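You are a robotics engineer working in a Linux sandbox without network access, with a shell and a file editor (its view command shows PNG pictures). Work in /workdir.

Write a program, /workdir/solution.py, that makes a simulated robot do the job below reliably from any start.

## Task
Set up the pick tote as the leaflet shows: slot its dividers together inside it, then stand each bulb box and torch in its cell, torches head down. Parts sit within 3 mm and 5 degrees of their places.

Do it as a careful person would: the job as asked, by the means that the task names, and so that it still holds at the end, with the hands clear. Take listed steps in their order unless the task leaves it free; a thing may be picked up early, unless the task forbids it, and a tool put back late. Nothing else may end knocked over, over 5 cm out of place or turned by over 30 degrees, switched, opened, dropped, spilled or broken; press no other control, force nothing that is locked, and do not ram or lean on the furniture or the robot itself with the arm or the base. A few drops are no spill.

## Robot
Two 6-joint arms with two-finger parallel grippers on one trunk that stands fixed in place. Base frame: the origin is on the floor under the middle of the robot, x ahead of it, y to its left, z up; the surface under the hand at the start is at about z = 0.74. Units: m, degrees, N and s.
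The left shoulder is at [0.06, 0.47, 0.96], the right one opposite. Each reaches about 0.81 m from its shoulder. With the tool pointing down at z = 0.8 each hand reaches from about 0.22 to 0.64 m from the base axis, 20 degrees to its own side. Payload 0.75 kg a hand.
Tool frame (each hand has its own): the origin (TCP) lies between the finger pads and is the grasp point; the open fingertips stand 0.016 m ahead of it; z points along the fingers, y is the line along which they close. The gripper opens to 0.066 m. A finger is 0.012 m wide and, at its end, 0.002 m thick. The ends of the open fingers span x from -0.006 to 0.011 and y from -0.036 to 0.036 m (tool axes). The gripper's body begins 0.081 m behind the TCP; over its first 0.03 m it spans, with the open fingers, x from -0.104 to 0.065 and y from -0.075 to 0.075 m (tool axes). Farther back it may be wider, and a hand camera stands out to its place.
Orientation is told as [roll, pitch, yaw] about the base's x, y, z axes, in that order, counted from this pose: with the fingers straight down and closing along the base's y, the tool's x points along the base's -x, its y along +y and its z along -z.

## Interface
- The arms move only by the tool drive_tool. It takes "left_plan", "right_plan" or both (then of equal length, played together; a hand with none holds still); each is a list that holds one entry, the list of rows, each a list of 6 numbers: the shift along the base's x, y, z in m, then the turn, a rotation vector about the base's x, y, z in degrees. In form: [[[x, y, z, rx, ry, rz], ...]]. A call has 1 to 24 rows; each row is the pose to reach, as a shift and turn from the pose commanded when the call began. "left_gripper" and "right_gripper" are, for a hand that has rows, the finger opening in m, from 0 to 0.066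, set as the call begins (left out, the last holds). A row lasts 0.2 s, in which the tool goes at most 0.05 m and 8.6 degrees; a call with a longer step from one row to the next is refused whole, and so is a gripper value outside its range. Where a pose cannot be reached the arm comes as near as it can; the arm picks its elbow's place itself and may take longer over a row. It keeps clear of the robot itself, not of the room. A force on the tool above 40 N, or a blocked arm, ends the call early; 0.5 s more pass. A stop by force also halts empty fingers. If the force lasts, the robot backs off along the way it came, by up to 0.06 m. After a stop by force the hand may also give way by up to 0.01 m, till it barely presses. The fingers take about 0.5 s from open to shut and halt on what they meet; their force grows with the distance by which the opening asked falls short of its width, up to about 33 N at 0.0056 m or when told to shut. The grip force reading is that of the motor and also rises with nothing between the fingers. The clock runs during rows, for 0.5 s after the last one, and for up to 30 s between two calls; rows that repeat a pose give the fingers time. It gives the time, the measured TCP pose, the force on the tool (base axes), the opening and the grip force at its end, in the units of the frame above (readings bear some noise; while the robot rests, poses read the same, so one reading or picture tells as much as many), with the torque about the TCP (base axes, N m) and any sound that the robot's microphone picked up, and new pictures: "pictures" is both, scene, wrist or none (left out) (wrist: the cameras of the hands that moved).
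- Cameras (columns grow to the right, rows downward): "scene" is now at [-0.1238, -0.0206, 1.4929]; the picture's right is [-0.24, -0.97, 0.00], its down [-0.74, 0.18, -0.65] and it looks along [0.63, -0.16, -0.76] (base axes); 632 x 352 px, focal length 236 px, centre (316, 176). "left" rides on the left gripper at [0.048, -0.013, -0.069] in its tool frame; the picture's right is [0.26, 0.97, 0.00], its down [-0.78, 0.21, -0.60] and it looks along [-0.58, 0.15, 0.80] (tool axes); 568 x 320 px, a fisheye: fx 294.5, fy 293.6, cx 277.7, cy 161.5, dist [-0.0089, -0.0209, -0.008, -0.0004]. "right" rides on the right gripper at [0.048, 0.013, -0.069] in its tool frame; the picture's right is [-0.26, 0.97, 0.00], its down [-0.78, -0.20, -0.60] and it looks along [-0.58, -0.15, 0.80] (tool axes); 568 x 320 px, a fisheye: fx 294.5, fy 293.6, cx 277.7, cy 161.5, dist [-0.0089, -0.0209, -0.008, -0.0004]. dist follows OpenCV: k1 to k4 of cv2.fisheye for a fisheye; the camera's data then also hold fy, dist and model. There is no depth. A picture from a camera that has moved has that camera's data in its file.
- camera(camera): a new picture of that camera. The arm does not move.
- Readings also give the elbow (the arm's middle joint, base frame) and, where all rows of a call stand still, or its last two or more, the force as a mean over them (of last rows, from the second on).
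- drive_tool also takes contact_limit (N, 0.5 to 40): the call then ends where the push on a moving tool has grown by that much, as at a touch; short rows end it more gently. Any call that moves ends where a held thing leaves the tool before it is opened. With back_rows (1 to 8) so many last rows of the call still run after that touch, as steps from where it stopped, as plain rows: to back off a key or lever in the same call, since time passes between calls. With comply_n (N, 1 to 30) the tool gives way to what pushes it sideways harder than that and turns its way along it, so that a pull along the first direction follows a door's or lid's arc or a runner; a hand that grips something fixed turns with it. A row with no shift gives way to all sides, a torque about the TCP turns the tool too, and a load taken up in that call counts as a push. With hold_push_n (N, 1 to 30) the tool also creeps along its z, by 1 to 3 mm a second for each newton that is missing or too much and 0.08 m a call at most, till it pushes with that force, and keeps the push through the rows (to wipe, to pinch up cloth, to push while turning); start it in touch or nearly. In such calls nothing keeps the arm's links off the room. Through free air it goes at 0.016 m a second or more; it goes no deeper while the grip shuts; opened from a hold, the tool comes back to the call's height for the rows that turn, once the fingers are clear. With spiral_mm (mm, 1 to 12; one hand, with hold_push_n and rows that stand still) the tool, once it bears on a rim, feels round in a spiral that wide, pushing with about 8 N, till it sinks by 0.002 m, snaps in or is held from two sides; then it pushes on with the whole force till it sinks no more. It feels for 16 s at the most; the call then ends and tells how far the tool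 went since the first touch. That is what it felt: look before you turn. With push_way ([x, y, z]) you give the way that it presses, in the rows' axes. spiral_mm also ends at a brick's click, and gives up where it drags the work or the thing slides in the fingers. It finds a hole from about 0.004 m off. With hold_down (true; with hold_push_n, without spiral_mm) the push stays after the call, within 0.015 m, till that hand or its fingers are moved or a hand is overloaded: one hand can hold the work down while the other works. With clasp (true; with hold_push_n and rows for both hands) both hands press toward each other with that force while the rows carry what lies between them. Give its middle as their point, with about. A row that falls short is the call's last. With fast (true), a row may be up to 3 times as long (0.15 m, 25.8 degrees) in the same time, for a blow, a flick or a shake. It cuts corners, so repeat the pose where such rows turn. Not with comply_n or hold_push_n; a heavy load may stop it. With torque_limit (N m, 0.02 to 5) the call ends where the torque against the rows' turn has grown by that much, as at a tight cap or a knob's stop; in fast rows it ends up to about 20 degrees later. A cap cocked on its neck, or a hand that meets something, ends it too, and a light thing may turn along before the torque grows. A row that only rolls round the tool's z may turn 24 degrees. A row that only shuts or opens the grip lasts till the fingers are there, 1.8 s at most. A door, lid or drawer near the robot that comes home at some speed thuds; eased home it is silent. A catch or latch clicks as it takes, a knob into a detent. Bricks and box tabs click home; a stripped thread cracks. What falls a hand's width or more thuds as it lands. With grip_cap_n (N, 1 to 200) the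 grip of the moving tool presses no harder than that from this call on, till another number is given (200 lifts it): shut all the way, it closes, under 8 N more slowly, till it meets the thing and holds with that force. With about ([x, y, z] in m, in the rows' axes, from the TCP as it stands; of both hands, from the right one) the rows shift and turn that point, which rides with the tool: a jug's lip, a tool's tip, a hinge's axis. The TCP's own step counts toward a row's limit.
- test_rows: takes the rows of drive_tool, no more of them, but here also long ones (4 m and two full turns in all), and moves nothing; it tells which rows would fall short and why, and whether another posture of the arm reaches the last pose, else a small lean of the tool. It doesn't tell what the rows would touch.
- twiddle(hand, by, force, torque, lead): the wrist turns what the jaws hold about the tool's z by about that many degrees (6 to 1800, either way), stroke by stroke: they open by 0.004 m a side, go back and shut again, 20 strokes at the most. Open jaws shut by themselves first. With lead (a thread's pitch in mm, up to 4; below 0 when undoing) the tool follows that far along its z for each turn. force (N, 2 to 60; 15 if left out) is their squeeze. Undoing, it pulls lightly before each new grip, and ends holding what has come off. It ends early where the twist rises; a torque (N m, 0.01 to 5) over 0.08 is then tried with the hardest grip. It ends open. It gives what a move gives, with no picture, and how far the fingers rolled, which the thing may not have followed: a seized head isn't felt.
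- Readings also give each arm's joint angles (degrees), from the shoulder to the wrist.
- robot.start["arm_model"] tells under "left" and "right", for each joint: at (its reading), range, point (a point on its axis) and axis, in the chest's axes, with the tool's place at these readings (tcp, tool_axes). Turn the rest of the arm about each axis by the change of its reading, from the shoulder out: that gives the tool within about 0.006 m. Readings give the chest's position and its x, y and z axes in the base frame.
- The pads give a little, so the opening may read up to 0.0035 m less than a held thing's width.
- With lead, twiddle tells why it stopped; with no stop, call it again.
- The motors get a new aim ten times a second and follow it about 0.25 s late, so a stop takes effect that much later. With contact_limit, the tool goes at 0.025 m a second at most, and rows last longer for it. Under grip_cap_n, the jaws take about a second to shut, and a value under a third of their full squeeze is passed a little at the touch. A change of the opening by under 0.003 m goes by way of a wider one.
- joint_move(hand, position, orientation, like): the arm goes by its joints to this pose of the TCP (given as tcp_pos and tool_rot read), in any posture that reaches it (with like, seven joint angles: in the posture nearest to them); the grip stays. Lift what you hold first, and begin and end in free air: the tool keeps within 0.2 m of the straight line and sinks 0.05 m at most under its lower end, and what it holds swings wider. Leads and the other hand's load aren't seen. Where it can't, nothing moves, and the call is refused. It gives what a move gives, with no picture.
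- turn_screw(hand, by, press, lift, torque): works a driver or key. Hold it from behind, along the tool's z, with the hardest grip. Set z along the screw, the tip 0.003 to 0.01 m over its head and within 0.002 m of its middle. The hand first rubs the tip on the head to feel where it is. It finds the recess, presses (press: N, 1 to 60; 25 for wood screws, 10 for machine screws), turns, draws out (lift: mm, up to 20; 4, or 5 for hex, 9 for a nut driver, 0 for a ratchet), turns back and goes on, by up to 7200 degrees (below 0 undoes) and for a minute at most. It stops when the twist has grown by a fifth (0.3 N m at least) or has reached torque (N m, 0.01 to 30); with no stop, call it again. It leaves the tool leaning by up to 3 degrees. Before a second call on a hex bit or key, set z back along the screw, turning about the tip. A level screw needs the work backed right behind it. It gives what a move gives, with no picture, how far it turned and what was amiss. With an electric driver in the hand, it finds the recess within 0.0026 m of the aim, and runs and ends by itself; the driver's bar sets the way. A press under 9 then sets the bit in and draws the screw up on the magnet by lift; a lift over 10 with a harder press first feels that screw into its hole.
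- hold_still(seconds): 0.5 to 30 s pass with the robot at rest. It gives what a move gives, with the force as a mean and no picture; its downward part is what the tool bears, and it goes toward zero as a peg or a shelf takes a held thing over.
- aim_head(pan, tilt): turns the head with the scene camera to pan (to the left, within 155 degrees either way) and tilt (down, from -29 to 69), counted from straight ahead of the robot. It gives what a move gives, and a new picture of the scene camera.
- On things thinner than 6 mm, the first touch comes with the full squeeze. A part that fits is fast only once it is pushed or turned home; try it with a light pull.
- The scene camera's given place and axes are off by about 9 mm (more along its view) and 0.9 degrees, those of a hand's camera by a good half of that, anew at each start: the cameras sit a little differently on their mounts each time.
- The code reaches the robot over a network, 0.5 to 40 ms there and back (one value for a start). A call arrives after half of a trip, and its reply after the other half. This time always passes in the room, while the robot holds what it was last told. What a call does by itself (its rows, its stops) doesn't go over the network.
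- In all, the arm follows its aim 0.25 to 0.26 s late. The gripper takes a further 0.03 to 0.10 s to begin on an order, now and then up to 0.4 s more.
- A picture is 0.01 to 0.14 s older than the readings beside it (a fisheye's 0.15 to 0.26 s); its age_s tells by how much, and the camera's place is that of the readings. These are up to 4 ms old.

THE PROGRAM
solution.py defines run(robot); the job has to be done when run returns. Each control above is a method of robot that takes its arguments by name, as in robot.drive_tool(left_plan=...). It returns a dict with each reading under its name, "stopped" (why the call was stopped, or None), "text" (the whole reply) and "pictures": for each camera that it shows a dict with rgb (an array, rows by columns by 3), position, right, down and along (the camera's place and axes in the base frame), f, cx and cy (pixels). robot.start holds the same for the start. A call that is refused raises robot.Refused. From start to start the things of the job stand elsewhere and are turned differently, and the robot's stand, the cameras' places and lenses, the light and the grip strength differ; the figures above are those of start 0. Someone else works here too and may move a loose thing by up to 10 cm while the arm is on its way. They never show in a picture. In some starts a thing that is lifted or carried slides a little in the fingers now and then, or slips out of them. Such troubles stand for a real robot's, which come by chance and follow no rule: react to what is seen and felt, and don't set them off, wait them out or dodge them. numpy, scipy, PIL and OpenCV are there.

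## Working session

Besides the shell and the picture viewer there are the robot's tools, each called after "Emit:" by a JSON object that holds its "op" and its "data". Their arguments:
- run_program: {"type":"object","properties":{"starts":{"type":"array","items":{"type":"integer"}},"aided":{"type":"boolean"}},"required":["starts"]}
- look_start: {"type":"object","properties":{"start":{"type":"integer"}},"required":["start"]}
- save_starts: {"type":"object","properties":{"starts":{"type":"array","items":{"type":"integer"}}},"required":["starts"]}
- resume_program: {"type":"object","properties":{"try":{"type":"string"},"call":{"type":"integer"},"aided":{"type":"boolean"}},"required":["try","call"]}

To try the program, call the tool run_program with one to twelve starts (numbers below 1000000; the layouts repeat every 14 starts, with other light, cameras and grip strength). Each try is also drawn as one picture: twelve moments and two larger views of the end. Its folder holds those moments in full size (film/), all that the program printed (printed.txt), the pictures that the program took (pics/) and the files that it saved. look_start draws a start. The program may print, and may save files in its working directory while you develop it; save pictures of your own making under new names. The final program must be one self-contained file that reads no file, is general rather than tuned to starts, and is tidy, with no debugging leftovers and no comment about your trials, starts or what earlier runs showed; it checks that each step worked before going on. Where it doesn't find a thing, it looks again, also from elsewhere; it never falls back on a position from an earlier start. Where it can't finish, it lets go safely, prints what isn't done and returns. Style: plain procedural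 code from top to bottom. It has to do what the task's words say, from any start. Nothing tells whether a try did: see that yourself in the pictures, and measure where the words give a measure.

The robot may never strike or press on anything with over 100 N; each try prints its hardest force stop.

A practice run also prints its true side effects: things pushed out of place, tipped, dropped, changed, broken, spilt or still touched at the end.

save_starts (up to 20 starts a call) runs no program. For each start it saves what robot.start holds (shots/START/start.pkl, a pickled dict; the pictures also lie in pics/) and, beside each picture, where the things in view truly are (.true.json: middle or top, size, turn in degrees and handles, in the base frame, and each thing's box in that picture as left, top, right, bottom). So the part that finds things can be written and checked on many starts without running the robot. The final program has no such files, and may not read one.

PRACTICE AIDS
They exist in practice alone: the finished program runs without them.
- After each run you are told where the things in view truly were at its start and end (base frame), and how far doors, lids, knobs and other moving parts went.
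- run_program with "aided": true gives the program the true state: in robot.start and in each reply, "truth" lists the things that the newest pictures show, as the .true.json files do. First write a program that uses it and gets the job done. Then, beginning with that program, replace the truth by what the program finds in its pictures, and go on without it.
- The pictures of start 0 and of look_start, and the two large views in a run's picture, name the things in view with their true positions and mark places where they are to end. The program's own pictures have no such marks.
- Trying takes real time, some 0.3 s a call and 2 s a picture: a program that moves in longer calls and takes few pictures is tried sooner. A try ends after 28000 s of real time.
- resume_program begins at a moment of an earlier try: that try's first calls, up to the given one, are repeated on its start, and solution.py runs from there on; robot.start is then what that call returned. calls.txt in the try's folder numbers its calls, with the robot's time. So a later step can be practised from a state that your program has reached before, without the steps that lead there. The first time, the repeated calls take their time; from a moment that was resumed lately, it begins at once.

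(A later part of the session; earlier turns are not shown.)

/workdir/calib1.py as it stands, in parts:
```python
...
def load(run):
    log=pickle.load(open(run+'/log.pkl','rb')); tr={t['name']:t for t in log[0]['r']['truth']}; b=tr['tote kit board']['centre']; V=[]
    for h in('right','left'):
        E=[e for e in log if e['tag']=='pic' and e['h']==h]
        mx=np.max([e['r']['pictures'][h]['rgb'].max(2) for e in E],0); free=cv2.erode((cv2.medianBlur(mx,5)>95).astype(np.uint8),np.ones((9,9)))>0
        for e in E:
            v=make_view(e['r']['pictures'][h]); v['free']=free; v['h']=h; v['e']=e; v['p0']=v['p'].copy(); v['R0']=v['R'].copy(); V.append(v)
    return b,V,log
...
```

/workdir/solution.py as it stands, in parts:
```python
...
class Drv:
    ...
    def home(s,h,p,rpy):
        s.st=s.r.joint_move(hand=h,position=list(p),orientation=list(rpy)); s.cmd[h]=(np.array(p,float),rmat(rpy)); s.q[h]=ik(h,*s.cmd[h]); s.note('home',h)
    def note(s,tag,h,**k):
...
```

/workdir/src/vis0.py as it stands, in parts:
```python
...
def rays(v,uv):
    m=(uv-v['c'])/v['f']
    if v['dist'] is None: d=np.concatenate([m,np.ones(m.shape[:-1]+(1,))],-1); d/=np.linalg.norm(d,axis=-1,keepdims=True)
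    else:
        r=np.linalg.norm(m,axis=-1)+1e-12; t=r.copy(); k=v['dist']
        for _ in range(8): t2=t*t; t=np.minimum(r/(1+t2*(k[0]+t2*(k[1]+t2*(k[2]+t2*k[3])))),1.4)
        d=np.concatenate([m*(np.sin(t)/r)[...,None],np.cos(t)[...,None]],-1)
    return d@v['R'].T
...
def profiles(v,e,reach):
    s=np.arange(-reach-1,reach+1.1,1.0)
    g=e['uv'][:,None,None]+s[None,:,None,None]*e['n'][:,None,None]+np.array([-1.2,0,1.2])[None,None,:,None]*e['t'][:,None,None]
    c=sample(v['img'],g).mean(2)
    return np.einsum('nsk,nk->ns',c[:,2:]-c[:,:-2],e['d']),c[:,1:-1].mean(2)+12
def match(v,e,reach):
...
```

```bash
mkdir -p /workdir/m && cd /workdir
cat > m/a_base.py <<'E'
"""Sets up the pick tote: slots the dividers together, then stands the bulb boxes and torches in their cells.

The head camera finds the kit, which fixes the world frame. Each arm is then calibrated against the kit with its own
camera. Every part is looked at before it is gripped, again in the hand, and once more where it was put.
Lengths are in m, joint angles in degrees, and poses are 4 x 4 matrices.
"""
import itertools

import cv2
import numpy as np
from scipy.spatial import ConvexHull
from scipy.spatial.transform import Rotation

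RANDOM = np.random.default_rng(0)
UP = np.array([0.0, 0.0, 1.0])


# ---------------------------------------------------------------- poses

def shift(x=0.0, y=0.0, z=0.0):
    x, y, z = np.broadcast_arrays(x, y, z)
    pose = np.tile(np.eye(4), x.shape + (1, 1))
    pose[..., 0, 3], pose[..., 1, 3], pose[..., 2, 3] = x, y, z
    return pose


def spin(axis, degrees):
    angle = np.radians(degrees)
    pose = np.tile(np.eye(4), np.shape(angle) + (1, 1))
    i, j = {"x": (1, 2), "y": (2, 0), "z": (0, 1)}[axis]
    pose[..., i, i] = pose[..., j, j] = np.cos(angle)
    pose[..., j, i] = np.sin(angle)
    pose[..., i, j] = -np.sin(angle)
    return pose


def nudge(pose, step):
    """Shifts a pose by step[:3] and turns it about its own origin by the rotation vector step[3:]."""
    step = np.asarray(step, float)
    turn = Rotation.from_rotvec(step[..., 3:].reshape(-1, 3)).as_matrix().reshape(step.shape[:-1] + (3, 3))
    axes = turn @ pose[..., :3, :3]
    moved = np.tile(np.eye(4), axes.shape[:-2] + (1, 1))
    moved[..., :3, :3] = axes
    moved[..., :3, 3] = pose[..., :3, 3] + step[..., :3]
    return moved


def offset(goal, pose):
    """The step that nudges pose onto goal."""
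    turn = goal[..., :3, :3] @ pose[..., :3, :3].swapaxes(-1, -2)
    vector = Rotation.from_matrix(turn.reshape(-1, 3, 3)).as_rotvec().reshape(turn.shape[:-1])
    return np.concatenate([goal[..., :3, 3] - pose[..., :3, 3], vector], -1)


def inverse(pose):
    return np.linalg.inv(pose)


def carried(pose, points):
    return points @ pose[..., :3, :3].swapaxes(-1, -2) + pose[..., None, :3, 3]


def length(vectors):
    return np.linalg.norm(vectors, axis=-1)


def unit(vectors):
    return vectors / (length(vectors)[..., None] + 1e-12)


def spread(*sigmas):
    """Covariance of a step from six deviations, given in mm and degrees."""
    return np.diag(np.r_[np.array(sigmas[:3]) / 1000, np.radians(sigmas[3:])] ** 2)


def heading(pose):
    return np.degrees(np.arctan2(pose[1, 0], pose[0, 0]))


def lean(pose):
    return np.degrees(np.arccos(np.clip(pose[..., 2, 2], -1, 1)))
E
cat > m/b_shapes.py <<'E'


# ---------------------------------------------------------------- shapes, each a set of convex parts

COLOURS = dict(tote=(62, 64, 74), board=(135, 140, 138), wood=(150, 95, 22), white=(205, 205, 200),
               yellow=(200, 165, 50), black=(42, 42, 44), blue=(45, 90, 175), orange=(200, 95, 45),
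               purple=(90, 45, 150), red=(125, 18, 20), green=(20, 85, 32), handle=(70, 115, 175), tape=(185, 125, 55))
TINT = {name: k for k, name in enumerate(COLOURS)}
PALETTE = np.array(list(COLOURS.values()), float)

TABLE_Z, BOARD_Z, FLOOR_Z, RIM_Z = 0.74, 0.749, 0.753, 0.805
BOARD_HALF = np.array([0.145, 0.4])
PITCH = 0.057
STANDS = [("long", -0.1, 0.0), ("short", -0.06, 0.205), ("short", 0.015, 0.205), ("short", 0.09, 0.205)]
TOTE_AHEAD = 0.025
HEIGHT = dict(box=0.095, torch=0.113, long=0.05, short=0.05)
THICKNESS = dict(box=0.042, torch=0.025, long=0.003, short=0.003)


def block(x0, x1, y0, y1, z0, z1, colour):
    return np.array(list(itertools.product((x0, x1), (y0, y1), (z0, z1))), float), colour


def drum(z0, r0, z1, r1, colour, x=0.0, y=0.0):
    angles = np.arange(20) * np.pi / 10
    return np.array([(x + r * np.cos(a), y + r * np.sin(a), z) for a in angles for z, r in ((z0, r0), (z1, r1))]), colour


def card(y0, y1, z0, z1, bevel_z, colour):
    """A piece of a divider, with the two corners at height bevel_z cut off."""
    inward = 0.002 if bevel_z == z0 else -0.002
    other = z0 + z1 - bevel_z
    outline = [(y0, other), (y1, other), (y0, bevel_z + inward), (y1, bevel_z + inward),
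               (y0 + 0.002, bevel_z), (y1 - 0.002, bevel_z)]
    return np.array([(x, y, z) for x in (-0.0015, 0.0015) for y, z in outline]), colour


def make_shape(parts, edge_step=0.005, patches=200):
    """Planes for ray casting, points along the edges, and patches that cover the surface."""
    planes, edges, triangles = [], [], []
    for k, (corners, colour) in enumerate(parts):
        hull = ConvexHull(corners)
        faces, face = np.unique(hull.equations.round(7), axis=0, return_inverse=True)
        planes.append(faces)
        for i, triangle in enumerate(hull.simplices):
            triangles.append(np.r_[corners[triangle].ravel(), hull.equations[i, :3], TINT[colour]])
            for j, other in enumerate(hull.neighbors[i]):
                a, b = corners[np.delete(triangle, j)]
                count = int(length(b - a) / edge_step + 0.4) if face[i] < face[other] else 0
                edges += [np.r_[a + (b - a) * (n + 0.5) / count, unit(b - a), faces[face[i], :3], faces[face[other], :3]]
                          for n in range(count)]
    most = max(len(p) for p in planes)
    planes = np.stack([np.resize(p, (most, 4)) for p in planes], 1)
    triangles = np.array(triangles)
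    a, b, c = triangles[:, 0:3], triangles[:, 3:6], triangles[:, 6:9]
    area = length(np.cross(b - a, c - a)) / 2
    pick = np.searchsorted(np.cumsum(area), (np.arange(patches) + 0.5) / patches * area.sum())
    u, v = np.sqrt(np.arange(patches) * 0.7549 % 1)[:, None], (np.arange(patches) * 0.5698 % 1)[:, None]
    points, normals = (1 - u) * a[pick] + u * (1 - v) * b[pick] + u * v * c[pick], triangles[pick, 9:12]
    outside = (planes[..., :3] @ (points + 2e-4 * normals).T + planes[..., 3:]).max(0).min(0) > 0
    corners = np.vstack([p[0] for p in parts])
    bounds = np.c_[np.vstack([np.eye(3), -np.eye(3)]), np.r_[-corners.max(0), corners.min(0)]]
    return dict(planes=planes.astype(np.float32), bounds=bounds[:, None].astype(np.float32), corners=corners,
                parts=[p[0] for p in parts], tints=np.array([TINT[p[1]] for p in parts]),
                edges=np.reshape(edges, (-1, 4, 3)), points=points[outside], normals=normals[outside],
                point_tints=triangles[pick, 12].astype(int)[outside], patch=area.sum() / patches)


def tote_shape():
    x, y, wall, rim = 0.0557, 0.1128, 0.0027, RIM_Z - BOARD_Z
    parts = [block(-x, x, -y, y, 0, FLOOR_Z - BOARD_Z, "tote"), block(-0.0684, -0.0587, -0.045, 0.045, 0.018, rim, "white")]
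    for s in (-1, 1):
        parts += [block(s * x, s * (x + wall), -y - wall, y + wall, 0, rim, "tote"),
                  block(-x, x, s * y, s * (y + wall), 0, rim, "tote"),
                  block(s * (x + wall), s * 0.0634, -0.1242, 0.1242, 0.05, 0.0552, "tote"),
                  block(-x - wall, x + wall, s * (y + wall), s * 0.1242, 0.05, 0.0552, "tote")]
        for r in (-0.0019, 0.0019):
            parts.append(block(r, 2.5 * r, s * y, s * (y - 0.004), 0, 0.051, "tote"))
            parts += [block(s * x, s * (x - 0.004), k + r, k + 2.5 * r, 0, 0.051, "tote") for k in (-PITCH, 0, PITCH)]
    return make_shape(parts)


def board_shape():
    parts = [block(-BOARD_HALF[0], BOARD_HALF[0], -BOARD_HALF[1], BOARD_HALF[1], TABLE_Z - BOARD_Z, 0, "board")]
    parts += [block(x + s * 0.002, x + s * 0.006, y - 0.025, y + 0.025, 0, 0.013, "black")
              for _, x, y in STANDS for s in (-1, 1)]
    return make_shape(parts, 0.008)


def long_shape():
    ends = [-0.1115] + [k + s for k in (-PITCH, 0, PITCH) for s in (-0.002, 0.002)] + [0.1115]
    return make_shape([card(ends[0], ends[-1], 0, 0.0245, 0, "yellow")]
                      + [card(a, b, 0.0245, 0.05, 0.05, "yellow") for a, b in zip(ends[::2], ends[1::2])], 0.004, 400)


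def short_shape():
    return make_shape([card(-0.055, 0.055, 0.0255, 0.05, 0.05, "white"), card(-0.055, -0.002, 0, 0.0255, 0, "white"),
                       card(0.002, 0.055, 0, 0.0255, 0, "white")], 0.003, 300)


def box_shape(colour):
    return make_shape([block(-0.021, 0.021, -0.021, 0.021, 0, 0.02, "white"),
                       block(-0.021, 0.021, -0.021, 0.021, 0.02, 0.095, colour)], 0.003, 240)


def torch_shape(colour):
    return make_shape([drum(0, 0.0205, 0.007, 0.0205, "black"), drum(0.007, 0.02, 0.026, 0.02, colour),
                       drum(0.026, 0.02, 0.042, 0.0125, colour), drum(0.042, 0.0125, 0.1, 0.0125, colour),
                       drum(0.1, 0.013, 0.11, 0.013, "black")], 0.003, 300)


def leaflet_shape():
    face = np.array([(x + d, y, z) for x, z in ((0, 0), (0.135, 0.265)) for d in (0, 0.003) for y in (-0.21, 0.21)])
    return make_shape([(face, "white")], 0.01, 400)


def tape_gun_shape():
    return make_shape([drum(0.003, 0.055, 0.053, 0.055, "tape"), drum(0.053, 0.038, 0.055, 0.038, "handle"),
                       block(-0.19, -0.06, -0.015, 0.015, 0.015, 0.045, "handle")], 0.006, 400)


def make_thing(kind, shape, pose, colour=None):
    return dict(kind=kind, shape=shape, pose=pose, colour=colour)


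def entries(planes, origin, rays):
    """How far along each ray it enters each convex part; 9 where it misses."""
    slope = planes[..., :3] @ rays.T
    reach = (planes[..., :3] @ origin + planes[..., 3])[..., None] / -np.where(slope == 0, np.float32(1e-9), slope)
    first = np.where(slope < 0, reach, 0).max(0)
    return np.where(first < np.where(slope < 0, 9, reach).min(0), first, 9)


def cast(things, origin, rays):
    """What each ray meets first: its distance, its tint, its expected colour and the index of the thing."""
    depth, who = np.full(len(rays), 9.0), np.full(len(rays), -1)
    tint, upward = np.zeros(len(rays), int), np.zeros(len(rays))
    for k, thing in enumerate(things):
        shape, axes = thing["shape"], thing["pose"][:3, :3]
        start, ways = ((origin - thing["pose"][:3, 3]) @ axes).astype(np.float32), (rays @ axes).astype(np.float32)
        near = np.nonzero(entries(shape["bounds"], start, ways)[0] < depth)[0]
        if len(near):
            reach = entries(shape["planes"], start, ways[near])
            part, reach = reach.argmin(0), reach.min(0)
            hit = reach < depth[near]
            near, part = near[hit], part[hit]
            depth[near], who[near], tint[near] = reach[hit], k, shape["tints"][part]
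            planes = shape["planes"][:, part]
            face = ((planes[..., :3] * (start + ways[near] * reach[hit, None])).sum(-1) + planes[..., 3]).argmax(0)
            upward[near] = planes[face, np.arange(len(near)), :3] @ axes[2]
    return depth, tint, PALETTE[tint] * (0.62 + 0.38 * np.maximum(upward, -0.3))[:, None], who
E
cat > m/c_arm.py <<'E'


# ---------------------------------------------------------------- arm model

HANDS = ("right", "left")
SIDE = dict(left=1, right=-1)
TOOL_DOWN = spin("y", 180)
HAND_LENGTH, LINK, ELBOW_AHEAD = 0.1997, 0.3, 0.05955
LOWEST = np.array([-170, -95, 24, -150, 12, -168])
HIGHEST = np.array([170, 66, 172, 150, 121, 168])

# Calibration of an arm: joint zeros, backlash, camera mount, shift and tilt of the shoulder, two link lengths.
ZEROS, BACKLASH, MOUNT, FOOT, LINKS = slice(0, 6), slice(6, 12), slice(12, 18), slice(18, 24), slice(24, 26)
NOMINAL = np.zeros(26)
USUAL = np.r_[np.zeros(6), 0, -0.03, -0.08, -0.14, -0.08, -0.25, np.zeros(14)]
DOUBT = np.r_[2, 2, 2, 5, 2.5, 2.5, 0.02, 0.03, 0.05, 0.07, 0.06, 0.2, [0.008] * 3, [0.009] * 3,
              [0.009] * 3, 0.01, 0.01, 0.001, 0.0012, 0.0012]
MODEL_NOISE = spread(0.35, 0.35, 0.35, 0.1, 0.1, 0.1)


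def shoulder_pose(hand, calibration):
    return nudge(shift(0.06, 0.47 * SIDE[hand], 0.96), calibration[..., FOOT])


def arm_poses(hand, joints, calibration=NOMINAL, slack=0.0):
    """Poses of elbow, wrist and tool at these joint readings."""
    q = np.moveaxis(joints + calibration[..., ZEROS] + calibration[..., BACKLASH] * slack, -1, 0)
    upper, fore = np.moveaxis(LINK + calibration[..., LINKS], -1, 0)
    elbow = shoulder_pose(hand, calibration) @ spin("z", q[0]) @ spin("y", q[1]) @ shift(ELBOW_AHEAD, 0, upper)
    wrist = elbow @ spin("y", q[2]) @ shift(z=fore)
    return elbow, wrist, wrist @ spin("z", q[3]) @ spin("y", q[4]) @ spin("z", q[5]) @ shift(z=HAND_LENGTH)


def joints_for(hand, tool, calibration=NOMINAL, slack=0.0):
    """Joint readings that put the tool at this pose; out of reach, the arm is returned stretched."""
    local = inverse(shoulder_pose(hand, calibration)) @ tool
    x, y, z = np.moveaxis(local[..., :3, 3] - HAND_LENGTH * local[..., :3, 2], -1, 0)
    upper, fore = LINK + calibration[LINKS]
    kink, upper = np.arctan2(ELBOW_AHEAD, upper), np.hypot(ELBOW_AHEAD, upper)
    bend = np.arccos(np.clip((x * x + y * y + z * z - upper ** 2 - fore ** 2) / (2 * upper * fore), -1, 1))
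    rise = np.arctan2(np.hypot(x, y), z) - np.arctan2(fore * np.sin(bend), upper + fore * np.cos(bend))
    waist, pitch, elbow = np.degrees([np.arctan2(y, x), rise - kink, bend + kink])
    rest = spin("y", -pitch - elbow) @ spin("z", -waist) @ local
    wrist = np.degrees([np.arctan2(rest[..., 1, 2], rest[..., 0, 2]), np.arccos(np.clip(rest[..., 2, 2], -1, 1)),
                        np.arctan2(rest[..., 2, 1], -rest[..., 2, 0])])
    return np.stack([waist, pitch, elbow, *wrist], -1) - calibration[ZEROS] - calibration[BACKLASH] * slack


def joint_room(joints):
    """Degrees left to the nearest joint limit."""
    return np.minimum(joints - LOWEST, HIGHEST - joints).min(-1)


def read_tool(hand, reply):
    pose = shift(*reply[hand + "_tcp_pos"])
    pose[:3, :3] = Rotation.from_euler("xyz", reply[hand + "_tool_rot"], degrees=True).as_matrix()
    return pose @ TOOL_DOWN


def camera_mount(hand, calibration):
    """Pose of the hand camera in the tool frame."""
    side = SIDE[hand]
    nominal = shift(0.0478, -0.0126 * side, -0.0688) @ spin("z", 165.13 * side) @ spin("y", 36.67) @ spin("z", -90)
    return nudge(nominal, calibration[..., MOUNT])


def camera_pose(hand, joints, calibration, slack=0.0):
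    return arm_poses(hand, joints, calibration, slack)[2] @ camera_mount(hand, calibration)


def camera_slopes(hand, joints, calibration, slack):
    """The camera's pose and its derivatives by the calibration; joints and slack hold one row per picture."""
    varied = calibration + np.vstack([np.zeros(26), np.diag(DOUBT * 1e-3)])
    poses = camera_pose(hand, joints[:, None], varied, slack[:, None])
    return poses[:, 0], offset(poses[:, 1:], poses[:, :1]).swapaxes(1, 2) / (DOUBT * 1e-3)


def calibrate(arm):
    """Fits the arm's calibration to all camera poses that were measured against the kit and against the fingers."""
    hand, sights = arm["hand"], arm["sights"]
    for _ in range(3):
        calibration = arm["calibration"]
        stiffness = np.diag(DOUBT ** -2.0)
        pull = stiffness @ (USUAL - calibration)
        for mount, weight in arm["mounts"]:
            stiffness[MOUNT, MOUNT] += weight
            pull[MOUNT] += weight @ offset(mount, camera_mount(hand, calibration))
        if sights:
            joints, slack, seen, weights = (np.array(column) for column in zip(*sights))
            poses, slopes = camera_slopes(hand, joints, calibration, slack)
            for error, slope, weight in zip(offset(seen, poses), slopes, weights):
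                weight = weight @ inverse(np.eye(6) + MODEL_NOISE @ weight)
                if len(sights) > 4:
                    weight = weight / (1 + error @ weight @ error / 25)
                stiffness += slope.T @ weight @ slope
                pull += slope.T @ weight @ error
        arm["doubt"] = inverse(stiffness)
        arm["calibration"] = calibration + arm["doubt"] @ pull
E
cat > m/d_vision.py <<'E'


# ---------------------------------------------------------------- pictures

def make_view(picture):
    rgb = picture["rgb"].astype(np.float32)
    left, _, right = np.linalg.svd(np.array([picture["right"], picture["down"], picture["along"]]).T)
    pose = shift(*picture["position"])
    pose[:3, :3] = left @ right
    return dict(image=cv2.GaussianBlur(rgb, (0, 0), 0.6), pose=pose, lens=picture.get("dist"),
                focal=np.array([picture["f"], picture.get("fy", picture["f"])]),
                centre=np.array([picture["cx"], picture["cy"]]), clear=np.ones(rgb.shape[:2], np.uint8))


def bulge(lens, angle):
    square = angle * angle
    return 1 + square * (lens[0] + square * (lens[1] + square * (lens[2] + square * lens[3])))


def to_pixels(view, local):
    """Pixels of points given in the camera's frame."""
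    if view["lens"] is None:
        scale = 1 / np.maximum(local[..., 2], 1e-3)
    else:
        radius = np.hypot(local[..., 0], local[..., 1]) + 1e-9
        angle = np.minimum(np.arctan2(radius, local[..., 2]), 1.5)
        scale = angle * bulge(view["lens"], angle) / radius
    return local[..., :2] * scale[..., None] * view["focal"] + view["centre"]


def project(view, points):
    return to_pixels(view, (points - view["pose"][:3, 3]) @ view["pose"][:3, :3])


def rays_of(view, pixels):
    flat = (pixels - view["centre"]) / view["focal"]
    radius = length(flat) + 1e-9
    angle = np.arctan(radius)
    if view["lens"] is not None:
        for _ in range(6):
            angle = np.minimum(radius / bulge(view["lens"], angle), 1.4)
    local = np.concatenate([flat * (np.sin(angle) / radius)[..., None], np.cos(angle)[..., None]], -1)
    return local @ view["pose"][:3, :3].T


def sample(image, pixels):
    """The image at these pixels, interpolated; zero outside it."""
    flat = pixels.reshape(-1, 2).astype(np.float32)
    grid = np.resize(flat, (len(flat) // 1024 + 1, 1024, 2)) if len(flat) else np.zeros((1, 1, 2), np.float32)
    values = cv2.remap(image, grid, None, cv2.INTER_LINEAR).reshape((-1,) + image.shape[2:])
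    return values[:len(flat)].reshape(pixels.shape[:-1] + image.shape[2:])


# ---------------------------------------------------------------- fitting shapes to edges

def expected_edges(view, targets, things):
    """Points on the targets' edges that this view should show, with the change of colour across each."""
    eye = view["pose"][:3, 3]
    edges = np.vstack([t["shape"]["edges"] @ t["pose"][:3, :3].T + [t["pose"][:3, 3], *np.zeros((3, 3))] for t in targets])
    facing = np.einsum("nij,nj->ni", edges[:, 2:], eye - edges[:, 0]) > 0
    sharp = (edges[:, 2] * edges[:, 3]).sum(1) < 0.93
    edges = edges[(facing[:, 0] != facing[:, 1]) | (facing[:, 0] & sharp)]
    pixels = project(view, edges[:, 0])
    along = project(view, edges[:, 0] + 1e-4 * edges[:, 1]) - pixels
    keep = (sample(view["clear"], pixels) > 0) & (length(along) > 0.008)
    points, pixels, along = edges[keep, 0], pixels[keep], unit(along[keep])
    across = along[:, ::-1] * [-1, 1]
    probes = pixels + np.array([-1.3, -0.15, 0.15, 1.3])[:, None, None] * across
    depth, _, colour, _ = cast(things, eye, rays_of(view, probes.reshape(-1, 2)))
    depth, colour = depth.reshape(4, -1), colour.reshape(4, -1, 3)
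    change = colour[2] - colour[1]
    contrast = length(change) / (colour[1] + colour[2] + 20).mean(1)
    distance = length(points - eye)
    keep = ((np.abs(depth[1:3].min(0) - distance) < 0.001 + 0.012 * distance) & (contrast > 0.2)
            & (length(colour[0] - colour[1]) < 8) & (length(colour[3] - colour[2]) < 8))
    return dict(points=points[keep], pixels=pixels[keep], along=along[keep], across=across[keep],
                change=unit(change[keep]), contrast=contrast[keep])


def find_edges(view, edges, reach):
    """For each expected edge point, how many pixels across it the edge lies, and how sure that is."""
    steps = np.arange(-reach - 1.0, reach + 2)
    grid = (edges["pixels"][:, None, None] + steps[:, None, None] * edges["across"][:, None, None]
            + np.array([-1.2, 0, 1.2])[:, None] * edges["along"][:, None, None])
    colour = sample(view["image"], grid).mean(2)
    slope = np.einsum("nsk,nk->ns", colour[:, 2:] - colour[:, :-2], edges["change"])
    strength = slope / (colour[:, 1:-1].mean(2) + 12) * (sample(view["clear"], grid[:, 1:-1, 1]) > 0)
    steps, strength = steps[2:-2], strength[:, 1:-1]
    peak = (slope[:, 1:-1] >= slope[:, :-2]) & (slope[:, 1:-1] > slope[:, 2:]) & (strength > 0.07)
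    score = peak * np.minimum(strength / (0.6 * edges["contrast"][:, None]), 1) * np.exp(-1.4 * (steps / reach) ** 2)
    rows, best = np.arange(len(score)), score.argmax(1)
    before, top, after = slope[rows, best], slope[rows, best + 1], slope[rows, best + 2]
    fine = np.clip(0.5 * (before - after) / np.minimum(before - 2 * top + after, -1e-6), -0.6, 0.6)
    return steps[best] + fine, peak.any(1) * np.clip(strength[rows, best] / 0.3, 0, 1)


def edge_slopes(view, edges, pivot):
    """How the edge points move across themselves in the picture when they are nudged about the pivot."""
    points = edges["points"]
    slopes = ((project(view, points + 1e-5 * np.eye(3)[:, None]) - edges["pixels"]) * edges["across"]).sum(-1).T / 1e-5
    return np.hstack([slopes, np.cross(points - pivot, slopes)])


def fit_edges(mover, views, targets, things, doubt, reaches, prior=None):
    """Moves a thing or a view till the targets' edges lie on those in the pictures.

    doubt is the covariance of the mover's pose about prior. Returns the number of edge points that agree, the number
    expected, and the weight (inverse covariance) that the pictures give to the pose.
    """
    prior = mover["pose"] if prior is None else prior
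    sign, hold = -1 if "image" in mover else 1, inverse(doubt)
    for reach in reaches:
        found = []
        for view in views:
            edges = expected_edges(view, targets, things)
            found.append(np.c_[(*find_edges(view, edges, reach), sign * edge_slopes(view, edges, mover["pose"][:3, 3]))])
        found = np.vstack(found)
        error, sure, slopes, step = found[:, 0], found[:, 1], found[:, 2:], np.zeros(6)
        for k in range(6):
            scale = max(0.6, reach / 2.5 * 0.75 ** k)
            trust = sure / (1 + ((error - slopes @ step) / scale) ** 2) ** 2 / (2 * scale) ** 2
            weight = (slopes.T * trust) @ slopes
            step = np.linalg.solve(weight + hold, (slopes.T * trust) @ error + hold @ offset(prior, mover["pose"]))
        mover["pose"] = nudge(mover["pose"], step)
    return int(((sure > 0) & (np.abs(error - slopes @ step) < 0.9)).sum()), len(error), weight
E
cat > build.py <<'E'
import sys,glob,re
def source(final=False,upto='zz',extra=None):
    s=''.join(open(f).read() for f in sorted(glob.glob('/workdir/m/*.py')) if f.split('/')[-1][:len(upto)]<=upto)
    if final: s=''.join(l for l in s.splitlines(True) if not l.rstrip().endswith('#DBG'))
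    else: s+='\n'+open('/workdir/dbg.py').read()
    if extra: s+='\n'+open(extra).read()
    return s
if __name__=='__main__':
    a=sys.argv[1:]
    open('/workdir/solution.py','w').write(source(final='final' in a,extra=next((x for x in a if x.endswith('.py')),None)))
E
cat > dbg.py <<'E'
def draw(view,things,targets=None,s=2,gamma=0.7):
    im=cv2.resize((255*(np.clip(view['image'],0,255)/255)**gamma).astype(np.uint8)[...,::-1],None,fx=s,fy=s,interpolation=cv2.INTER_CUBIC)
    e=expected_edges(view,targets or things,things); off,w=find_edges(view,e,2)
    for u,o,ww in zip(e['pixels'],off,w): cv2.circle(im,tuple(((u+0.5)*s-0.5).round().astype(int).tolist()),1,(0,255,0) if ww>0 and abs(o)<0.9 else (0,0,255),-1)
    return im
E
cat > dev.py <<'E'
import build,pickle,json,time,sys,os
open('/workdir/_lib.py','w').write(build.source())
from _lib import *
import _lib as L
np.set_printoptions(precision=2,suppress=True,linewidth=190)
def grid(ims,cols,out='view/a.png'):
    h=max(i.shape[0] for i in ims);w=max(i.shape[1] for i in ims)
    ims=[cv2.copyMakeBorder(i,0,h-i.shape[0],0,w-i.shape[1],0) for i in ims]
    while len(ims)%cols: ims.append(np.zeros_like(ims[0]))
    cv2.imwrite(out,np.vstack([np.hstack(ims[i:i+cols]) for i in range(0,len(ims),cols)]))
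CALS=pickle.load(open('/workdir/cal.pkl','rb'))
def oldcal(s,h):
    x=CALS[s,h]; return np.r_[x[:6],x[24:30],x[6:9]/1000,np.radians(x[9:12]),x[30:33]/1000,np.radians(x[33:35]),0,x[35:37]/1000]
def oldview(s,h,r):
    v=make_view(r['pictures'][h]); v['joints']=joints_for(h,read_tool(h,r)); v['pose']=camera_pose(h,v['joints'],oldcal(s,h)); v['hand']=h; v['w']=r[h+'_grip_width']
    v['clear']=cv2.erode(v['clear'],np.ones((7,7)),borderValue=0); return v
def truth(s): return json.load(open(f'/workdir/shots/{s%14}/pics/000_scene.true.json'))['things']
NAMES={'candle bulb box':('box','blue'),'oven bulb box':('box','orange'),'fridge bulb box':('box','purple'),'red pocket torch':('torch','red'),'green pocket torch':('torch','green')}
def true_kit(s):
    b=[t for t in truth(s) if t['name']=='tote kit board'][0]['centre']; B=shift(b[0],b[1],BOARD_Z)
    return [make_thing('table',make_shape([block(-1,1,-1.5,1.5,-0.05,-0.009,'wood')],9),B),make_thing('board',board_shape(),B),make_thing('tote',tote_shape(),B@shift(TOTE_AHEAD))]+[make_thing(k,long_shape() if k=='long' else short_shape(),B@shift(x,y)) for k,x,y in STANDS]
def true_items(s):
    out=[]
    for t in truth(s):
        if t['name'] in NAMES:
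            k,c=NAMES[t['name']]; P=shift(*t['centre'])@spin('z',t['yaw'])@shift(z=-HEIGHT[k]/2)
            out.append(dict(make_thing(k,(box_shape if k=='box' else torch_shape)(c),P,c),tilt=t['tilt'],centre=np.array(t['centre']),yaw=t['yaw']))
    return out
E
cat > t1.py <<'E'
from dev import *
s=0
log=pickle.load(open(f'runs/006_start{s}/log.pkl','rb'))
t=time.time(); K=true_kit(s); I=[i for i in true_items(s) if i['tilt']==0]; print(time.time()-t)
ims=[]
for e in [e for e in log if e['tag']=='obj'][-2:]:
    v=oldview(s,e['h'],e['r']); t=time.time(); print(fit_edges(v,[v],K,K+I,spread(2,2,2,.5,.5,.5),(4,2,2))[:2],time.time()-t)
    ims.append(draw(v,K+I,s=3))
grid(ims,1)
E
python3 t1.py
```

```text
0.37006092071533203
(344, 623) 0.22713899612426758
(83, 109) 0.03148651123046875
```

View /workdir/view/a.png

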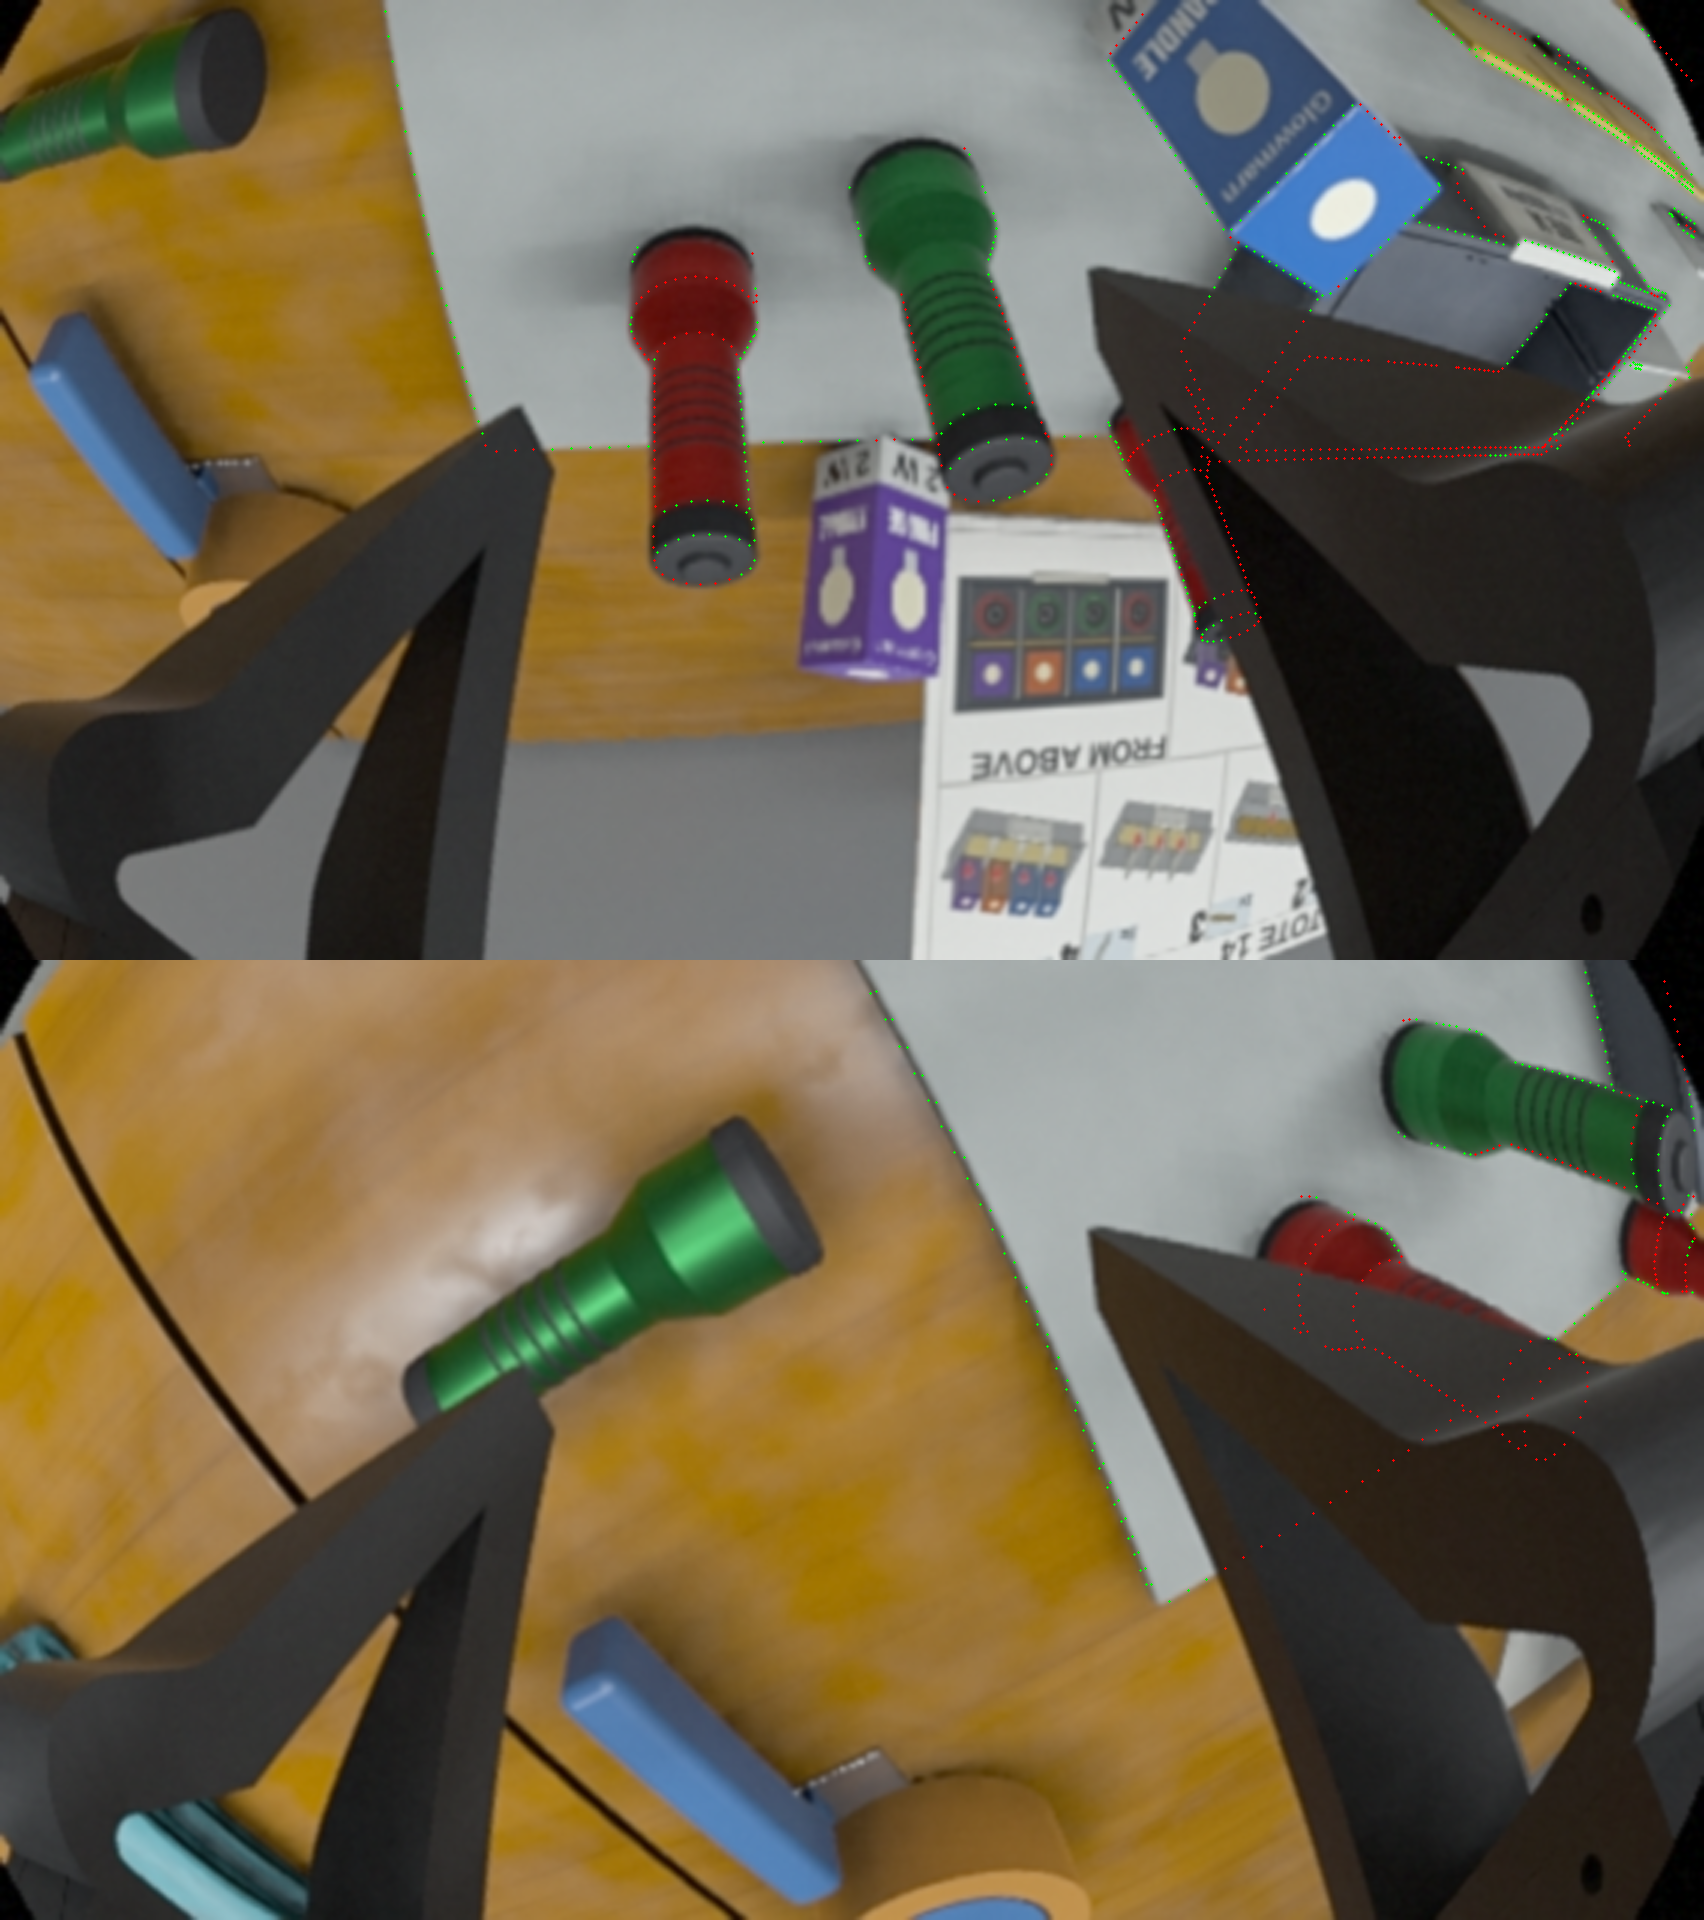

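```bash
cd /workdir && python3 - <<'E'
s=open('m/b_shapes.py').read()
s=s.replace('''def make_thing(''','''# Cross sections of a finger: z in the tool frame, its extent along x, and its extent outward from the opening.
FINGER = np.array([(0.0158, -0.0014, 0.0084, 0.0, 0.0019), (-0.015, -0.0123, 0.0146, 0.003, 0.0153),
                   (-0.03, -0.0176, 0.019, 0.0044, 0.026), (-0.05, -0.025, 0.026, 0.006, 0.033),
                   (-0.078, -0.028, 0.028, 0.008, 0.035)])


def finger_parts(opening, sections=FINGER):
    return [(np.array([(x, side * (opening / 2 + t), z) for z, *extent in pair for x in extent[:2] for t in extent[2:]]), "black")
            for side in (-1, 1) for pair in zip(sections, sections[1:])]


def make_thing(''')
open('m/b_shapes.py','w').write(s)
s=open('m/d_vision.py').read()
s=s.replace('''# ---------------------------------------------------------------- fitting shapes''','''def mask_fingers(view, mount, opening):
    """Marks where a hand camera sees neither the fingers nor the rim of its lens."""
    clear = np.zeros(view["clear"].shape, np.uint8)
    cv2.circle(clear, tuple(int(c) for c in view["centre"]), int(0.97 * view["focal"][0]), 1, -1)
    for corners, _ in finger_parts(opening):
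        outline = np.linspace(corners[:, None], corners[None], 5).reshape(-1, 3)
        pixels = to_pixels(view, carried(inverse(mount), outline))
        cv2.fillConvexPoly(clear, cv2.convexHull(pixels.round().astype(np.int32)), 0)
    view["clear"] = cv2.erode(clear, np.ones((7, 7)), borderValue=0)


# ---------------------------------------------------------------- fitting shapes''')
open('m/d_vision.py','w').write(s)
s=open('dev.py').read()
s=s.replace("v['clear']=cv2.erode(v['clear'],np.ones((7,7)),borderValue=0); return v","mask_fingers(v,camera_mount(h,oldcal(s,h)),v['w']); return v")
open('dev.py','w').write(s)
E
cat > t1.py <<'E'
from dev import *
ims=[]
for s in (0,8):
  log=pickle.load(open(f'runs/006_start{s}/log.pkl','rb'))
  for e in [e for e in log if e['tag']=='fing'][(s//8)::2]:
    v=oldview(s,e['h'],e['r']); im=(255*(v['image']/255)**.5).astype(np.uint8)[...,::-1].copy()
    c,_=cv2.findContours(v['clear'],cv2.RETR_LIST,cv2.CHAIN_APPROX_NONE); cv2.drawContours(im,c,-1,(0,255,0),1); ims.append(im)
grid(ims[:12],3)
E
python3 t1.py
```

```text
(no output)
```

View /workdir/view/a.png

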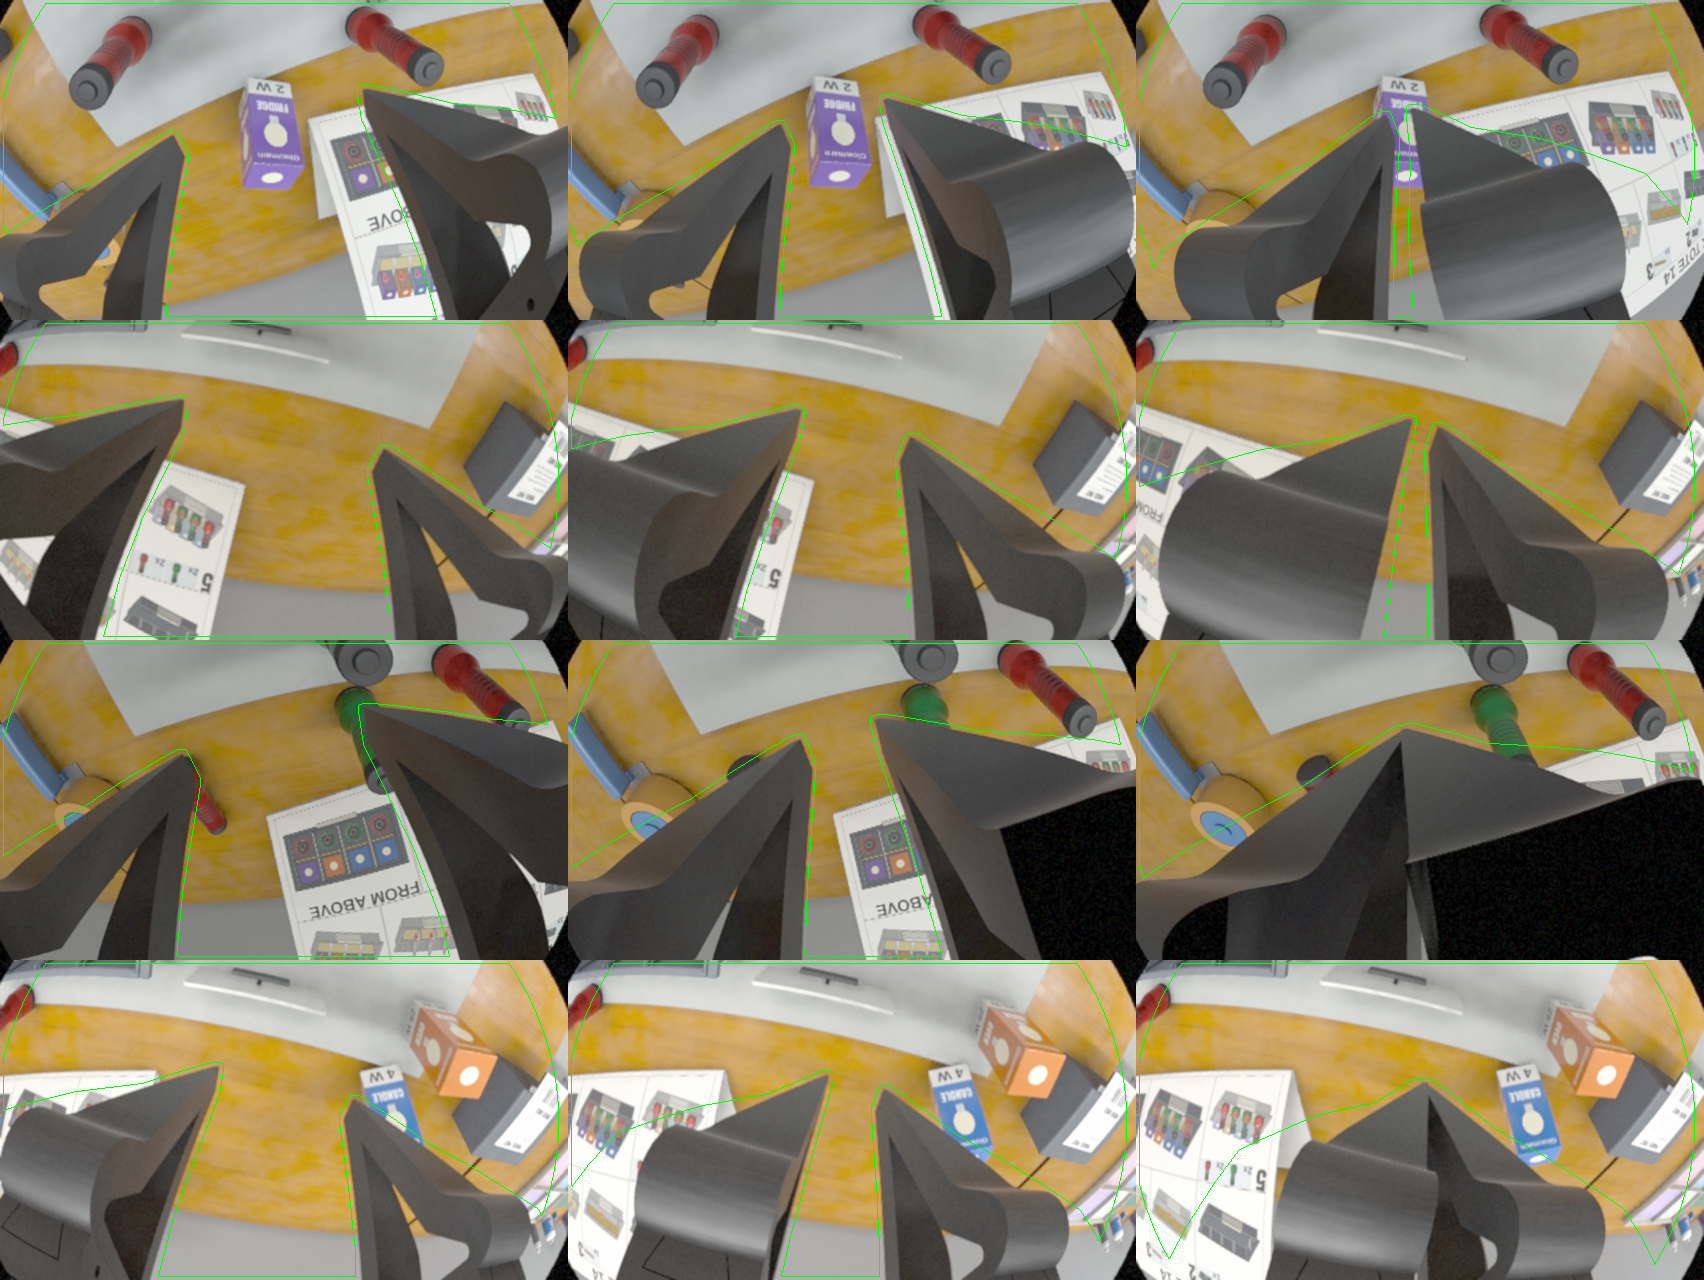

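```bash
cd /workdir && sed -i 's/(-0.03, -0.0176, 0.019, 0.0044, 0.026), (-0.05, -0.025, 0.026, 0.006, 0.033)/(-0.03, -0.0176, 0.019, 0.0044, 0.022), (-0.05, -0.025, 0.026, 0.006, 0.03)/' m/b_shapes.py && cat > t1.py <<'E'
from dev import *
def ortho(v,T,xr,yr,res,step):
    xs=np.arange(*xr,res); ys=np.arange(*yr,res)[::-1]; X=np.stack([*np.meshgrid(xs,ys),np.zeros((len(ys),len(xs)))],-1)
    im=(255*(sample(v['image'],project(v,carried(T,X)))/255)**.7).astype(np.uint8)[...,::-1].copy()
    for x in np.arange(np.ceil(xr[0]/step)*step,xr[1],step):
        cv2.putText(im,'%d'%round(x*1000),(int((x-xr[0])/res)-8,12),0,0.35,(0,255,255))
        for y in np.arange(np.ceil(yr[0]/step)*step,yr[1],step):
            cv2.circle(im,(int((x-xr[0])/res),int((yr[1]-y)/res)),1,(255,0,255),-1); cv2.putText(im,'%d'%round(y*1000),(0,int((yr[1]-y)/res)+4),0,0.35,(0,255,255))
    return im
s=0
log=pickle.load(open(f'runs/006_start{s}/log.pkl','rb'))
K=true_kit(s); I=true_items(s); V=[oldview(s,e['h'],e['r']) for e in log if e['tag']=='obj']
for v in V[-2:]: fit_edges(v,[v],K,K+[i for i in I if i['tilt']==0],spread(1,1,1,.3,.3,.3),(3,2))
it=I[6]; it['pose']=shift(*it['centre'])@spin('z',-25)@spin('y',95)@shift(z=-.0565)
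for r in range(3): print(fit_edges(it,V[-4:],[it],K+[it],spread(5,5,2,10,10,10),(12,8,5,3,2))[:2],it['pose'])
T=it['pose']; v=V[-1]; e=v['pose'][:3,3]-T[:3,3]; y=T[:3,2]; x=unit(np.cross(y,e)); P=np.eye(4); P[:3,:3]=np.c_[x,y,np.cross(x,y)]; P[:3,3]=T[:3,3]
ims=[ortho(v,P,(-.035,.035),(-.01,.125),0.0002,0.01)]
b=I[0]; v=V[-2]; fit_edges(b,[v],[b],K+[b],spread(1,1,.1,.1,.1,2),(3,2))
k=np.argmax([(b['pose']@spin('z',90*k))[:3,0]@(v['pose'][:3,3]-b['pose'][:3,3]) for k in range(4)])
ims.append(ortho(v,b['pose']@spin('z',90*k)@shift(0.021)@spin('z',90)@spin('x',90),(-.03,.03),(-.01,.125),0.0002,0.01))
for v,z in((V[2],.055),(V[3],.055)): ims.append(ortho(v,shift(z=.74+z),(.4,.78),(-.8,-.4),0.0007,0.05))
grid(ims[:2],2,'view/b.png'); grid(ims[2:],2,'view/c.png')
a=cv2.imread('view/b.png'); c=cv2.imread('view/c.png'); c=cv2.copyMakeBorder(c,0,a.shape[0]-c.shape[0],0,0,0); cv2.imwrite('view/a.png',np.hstack([a,c]))
# triangulation helper
def tri(obs):
    A=np.zeros((3,3));b=np.zeros(3)
    for v,uv in obs:
        d=rays_of(v,np.array([567,319])-np.array(uv)/1.5+.17); M=np.eye(3)-np.outer(d,d); A+=M; b+=M@v['pose'][:3,3]
    return np.linalg.solve(A,b).round(4).tolist()
print('leaf TL',tri([(V[0],(402,130)),(V[1],(1311-852,122))]))
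print('hub',tri([(V[2],(367,718-480)),(V[3],(1271-852,737-480))]))
print('roller',tri([(V[2],(301,650-480)),(V[3],(1373-852,695-480))]))
print('handle near roll',tri([(V[2],(458,722-480)),(V[3],(1276-852,813-480)),(V[5],(1297-852,974-960))]))
print('handle end',tri([(V[2],(626,755-480)),(V[4],(826,1252-960)),(V[5],(1412-852,1077-960))]))
print('base corner',tri([(V[0],(607,452)),(V[1],(1456-852,461))]))
E
python3 t1.py
```

```text
(8, 251) [[-0.12  0.44  0.89  0.35]
 [ 0.06  0.9  -0.44 -0.56]
 [-0.99  0.01 -0.13  0.76]
 [ 0.    0.    0.    1.  ]]
(10, 250) [[-0.08  0.4   0.91  0.35]
 [ 0.04  0.92 -0.4  -0.56]
 [-1.    0.01 -0.09  0.76]
 [ 0.    0.    0.    1.  ]]
(9, 248) [[-0.08  0.39  0.92  0.35]
 [ 0.04  0.92 -0.39 -0.56]
 [-1.    0.01 -0.09  0.76]
 [ 0.    0.    0.    1.  ]]
leaf TL [0.8542, 0.0901, 1.0038]
hub [0.6635, -0.6068, 0.8002]
roller [0.7689, -0.6628, 0.7965]
handle near roll [0.6047, -0.6348, 0.7828]
handle end [0.4783, -0.6355, 0.7847]
base corner [0.8258, -0.3097, 0.7516]
```

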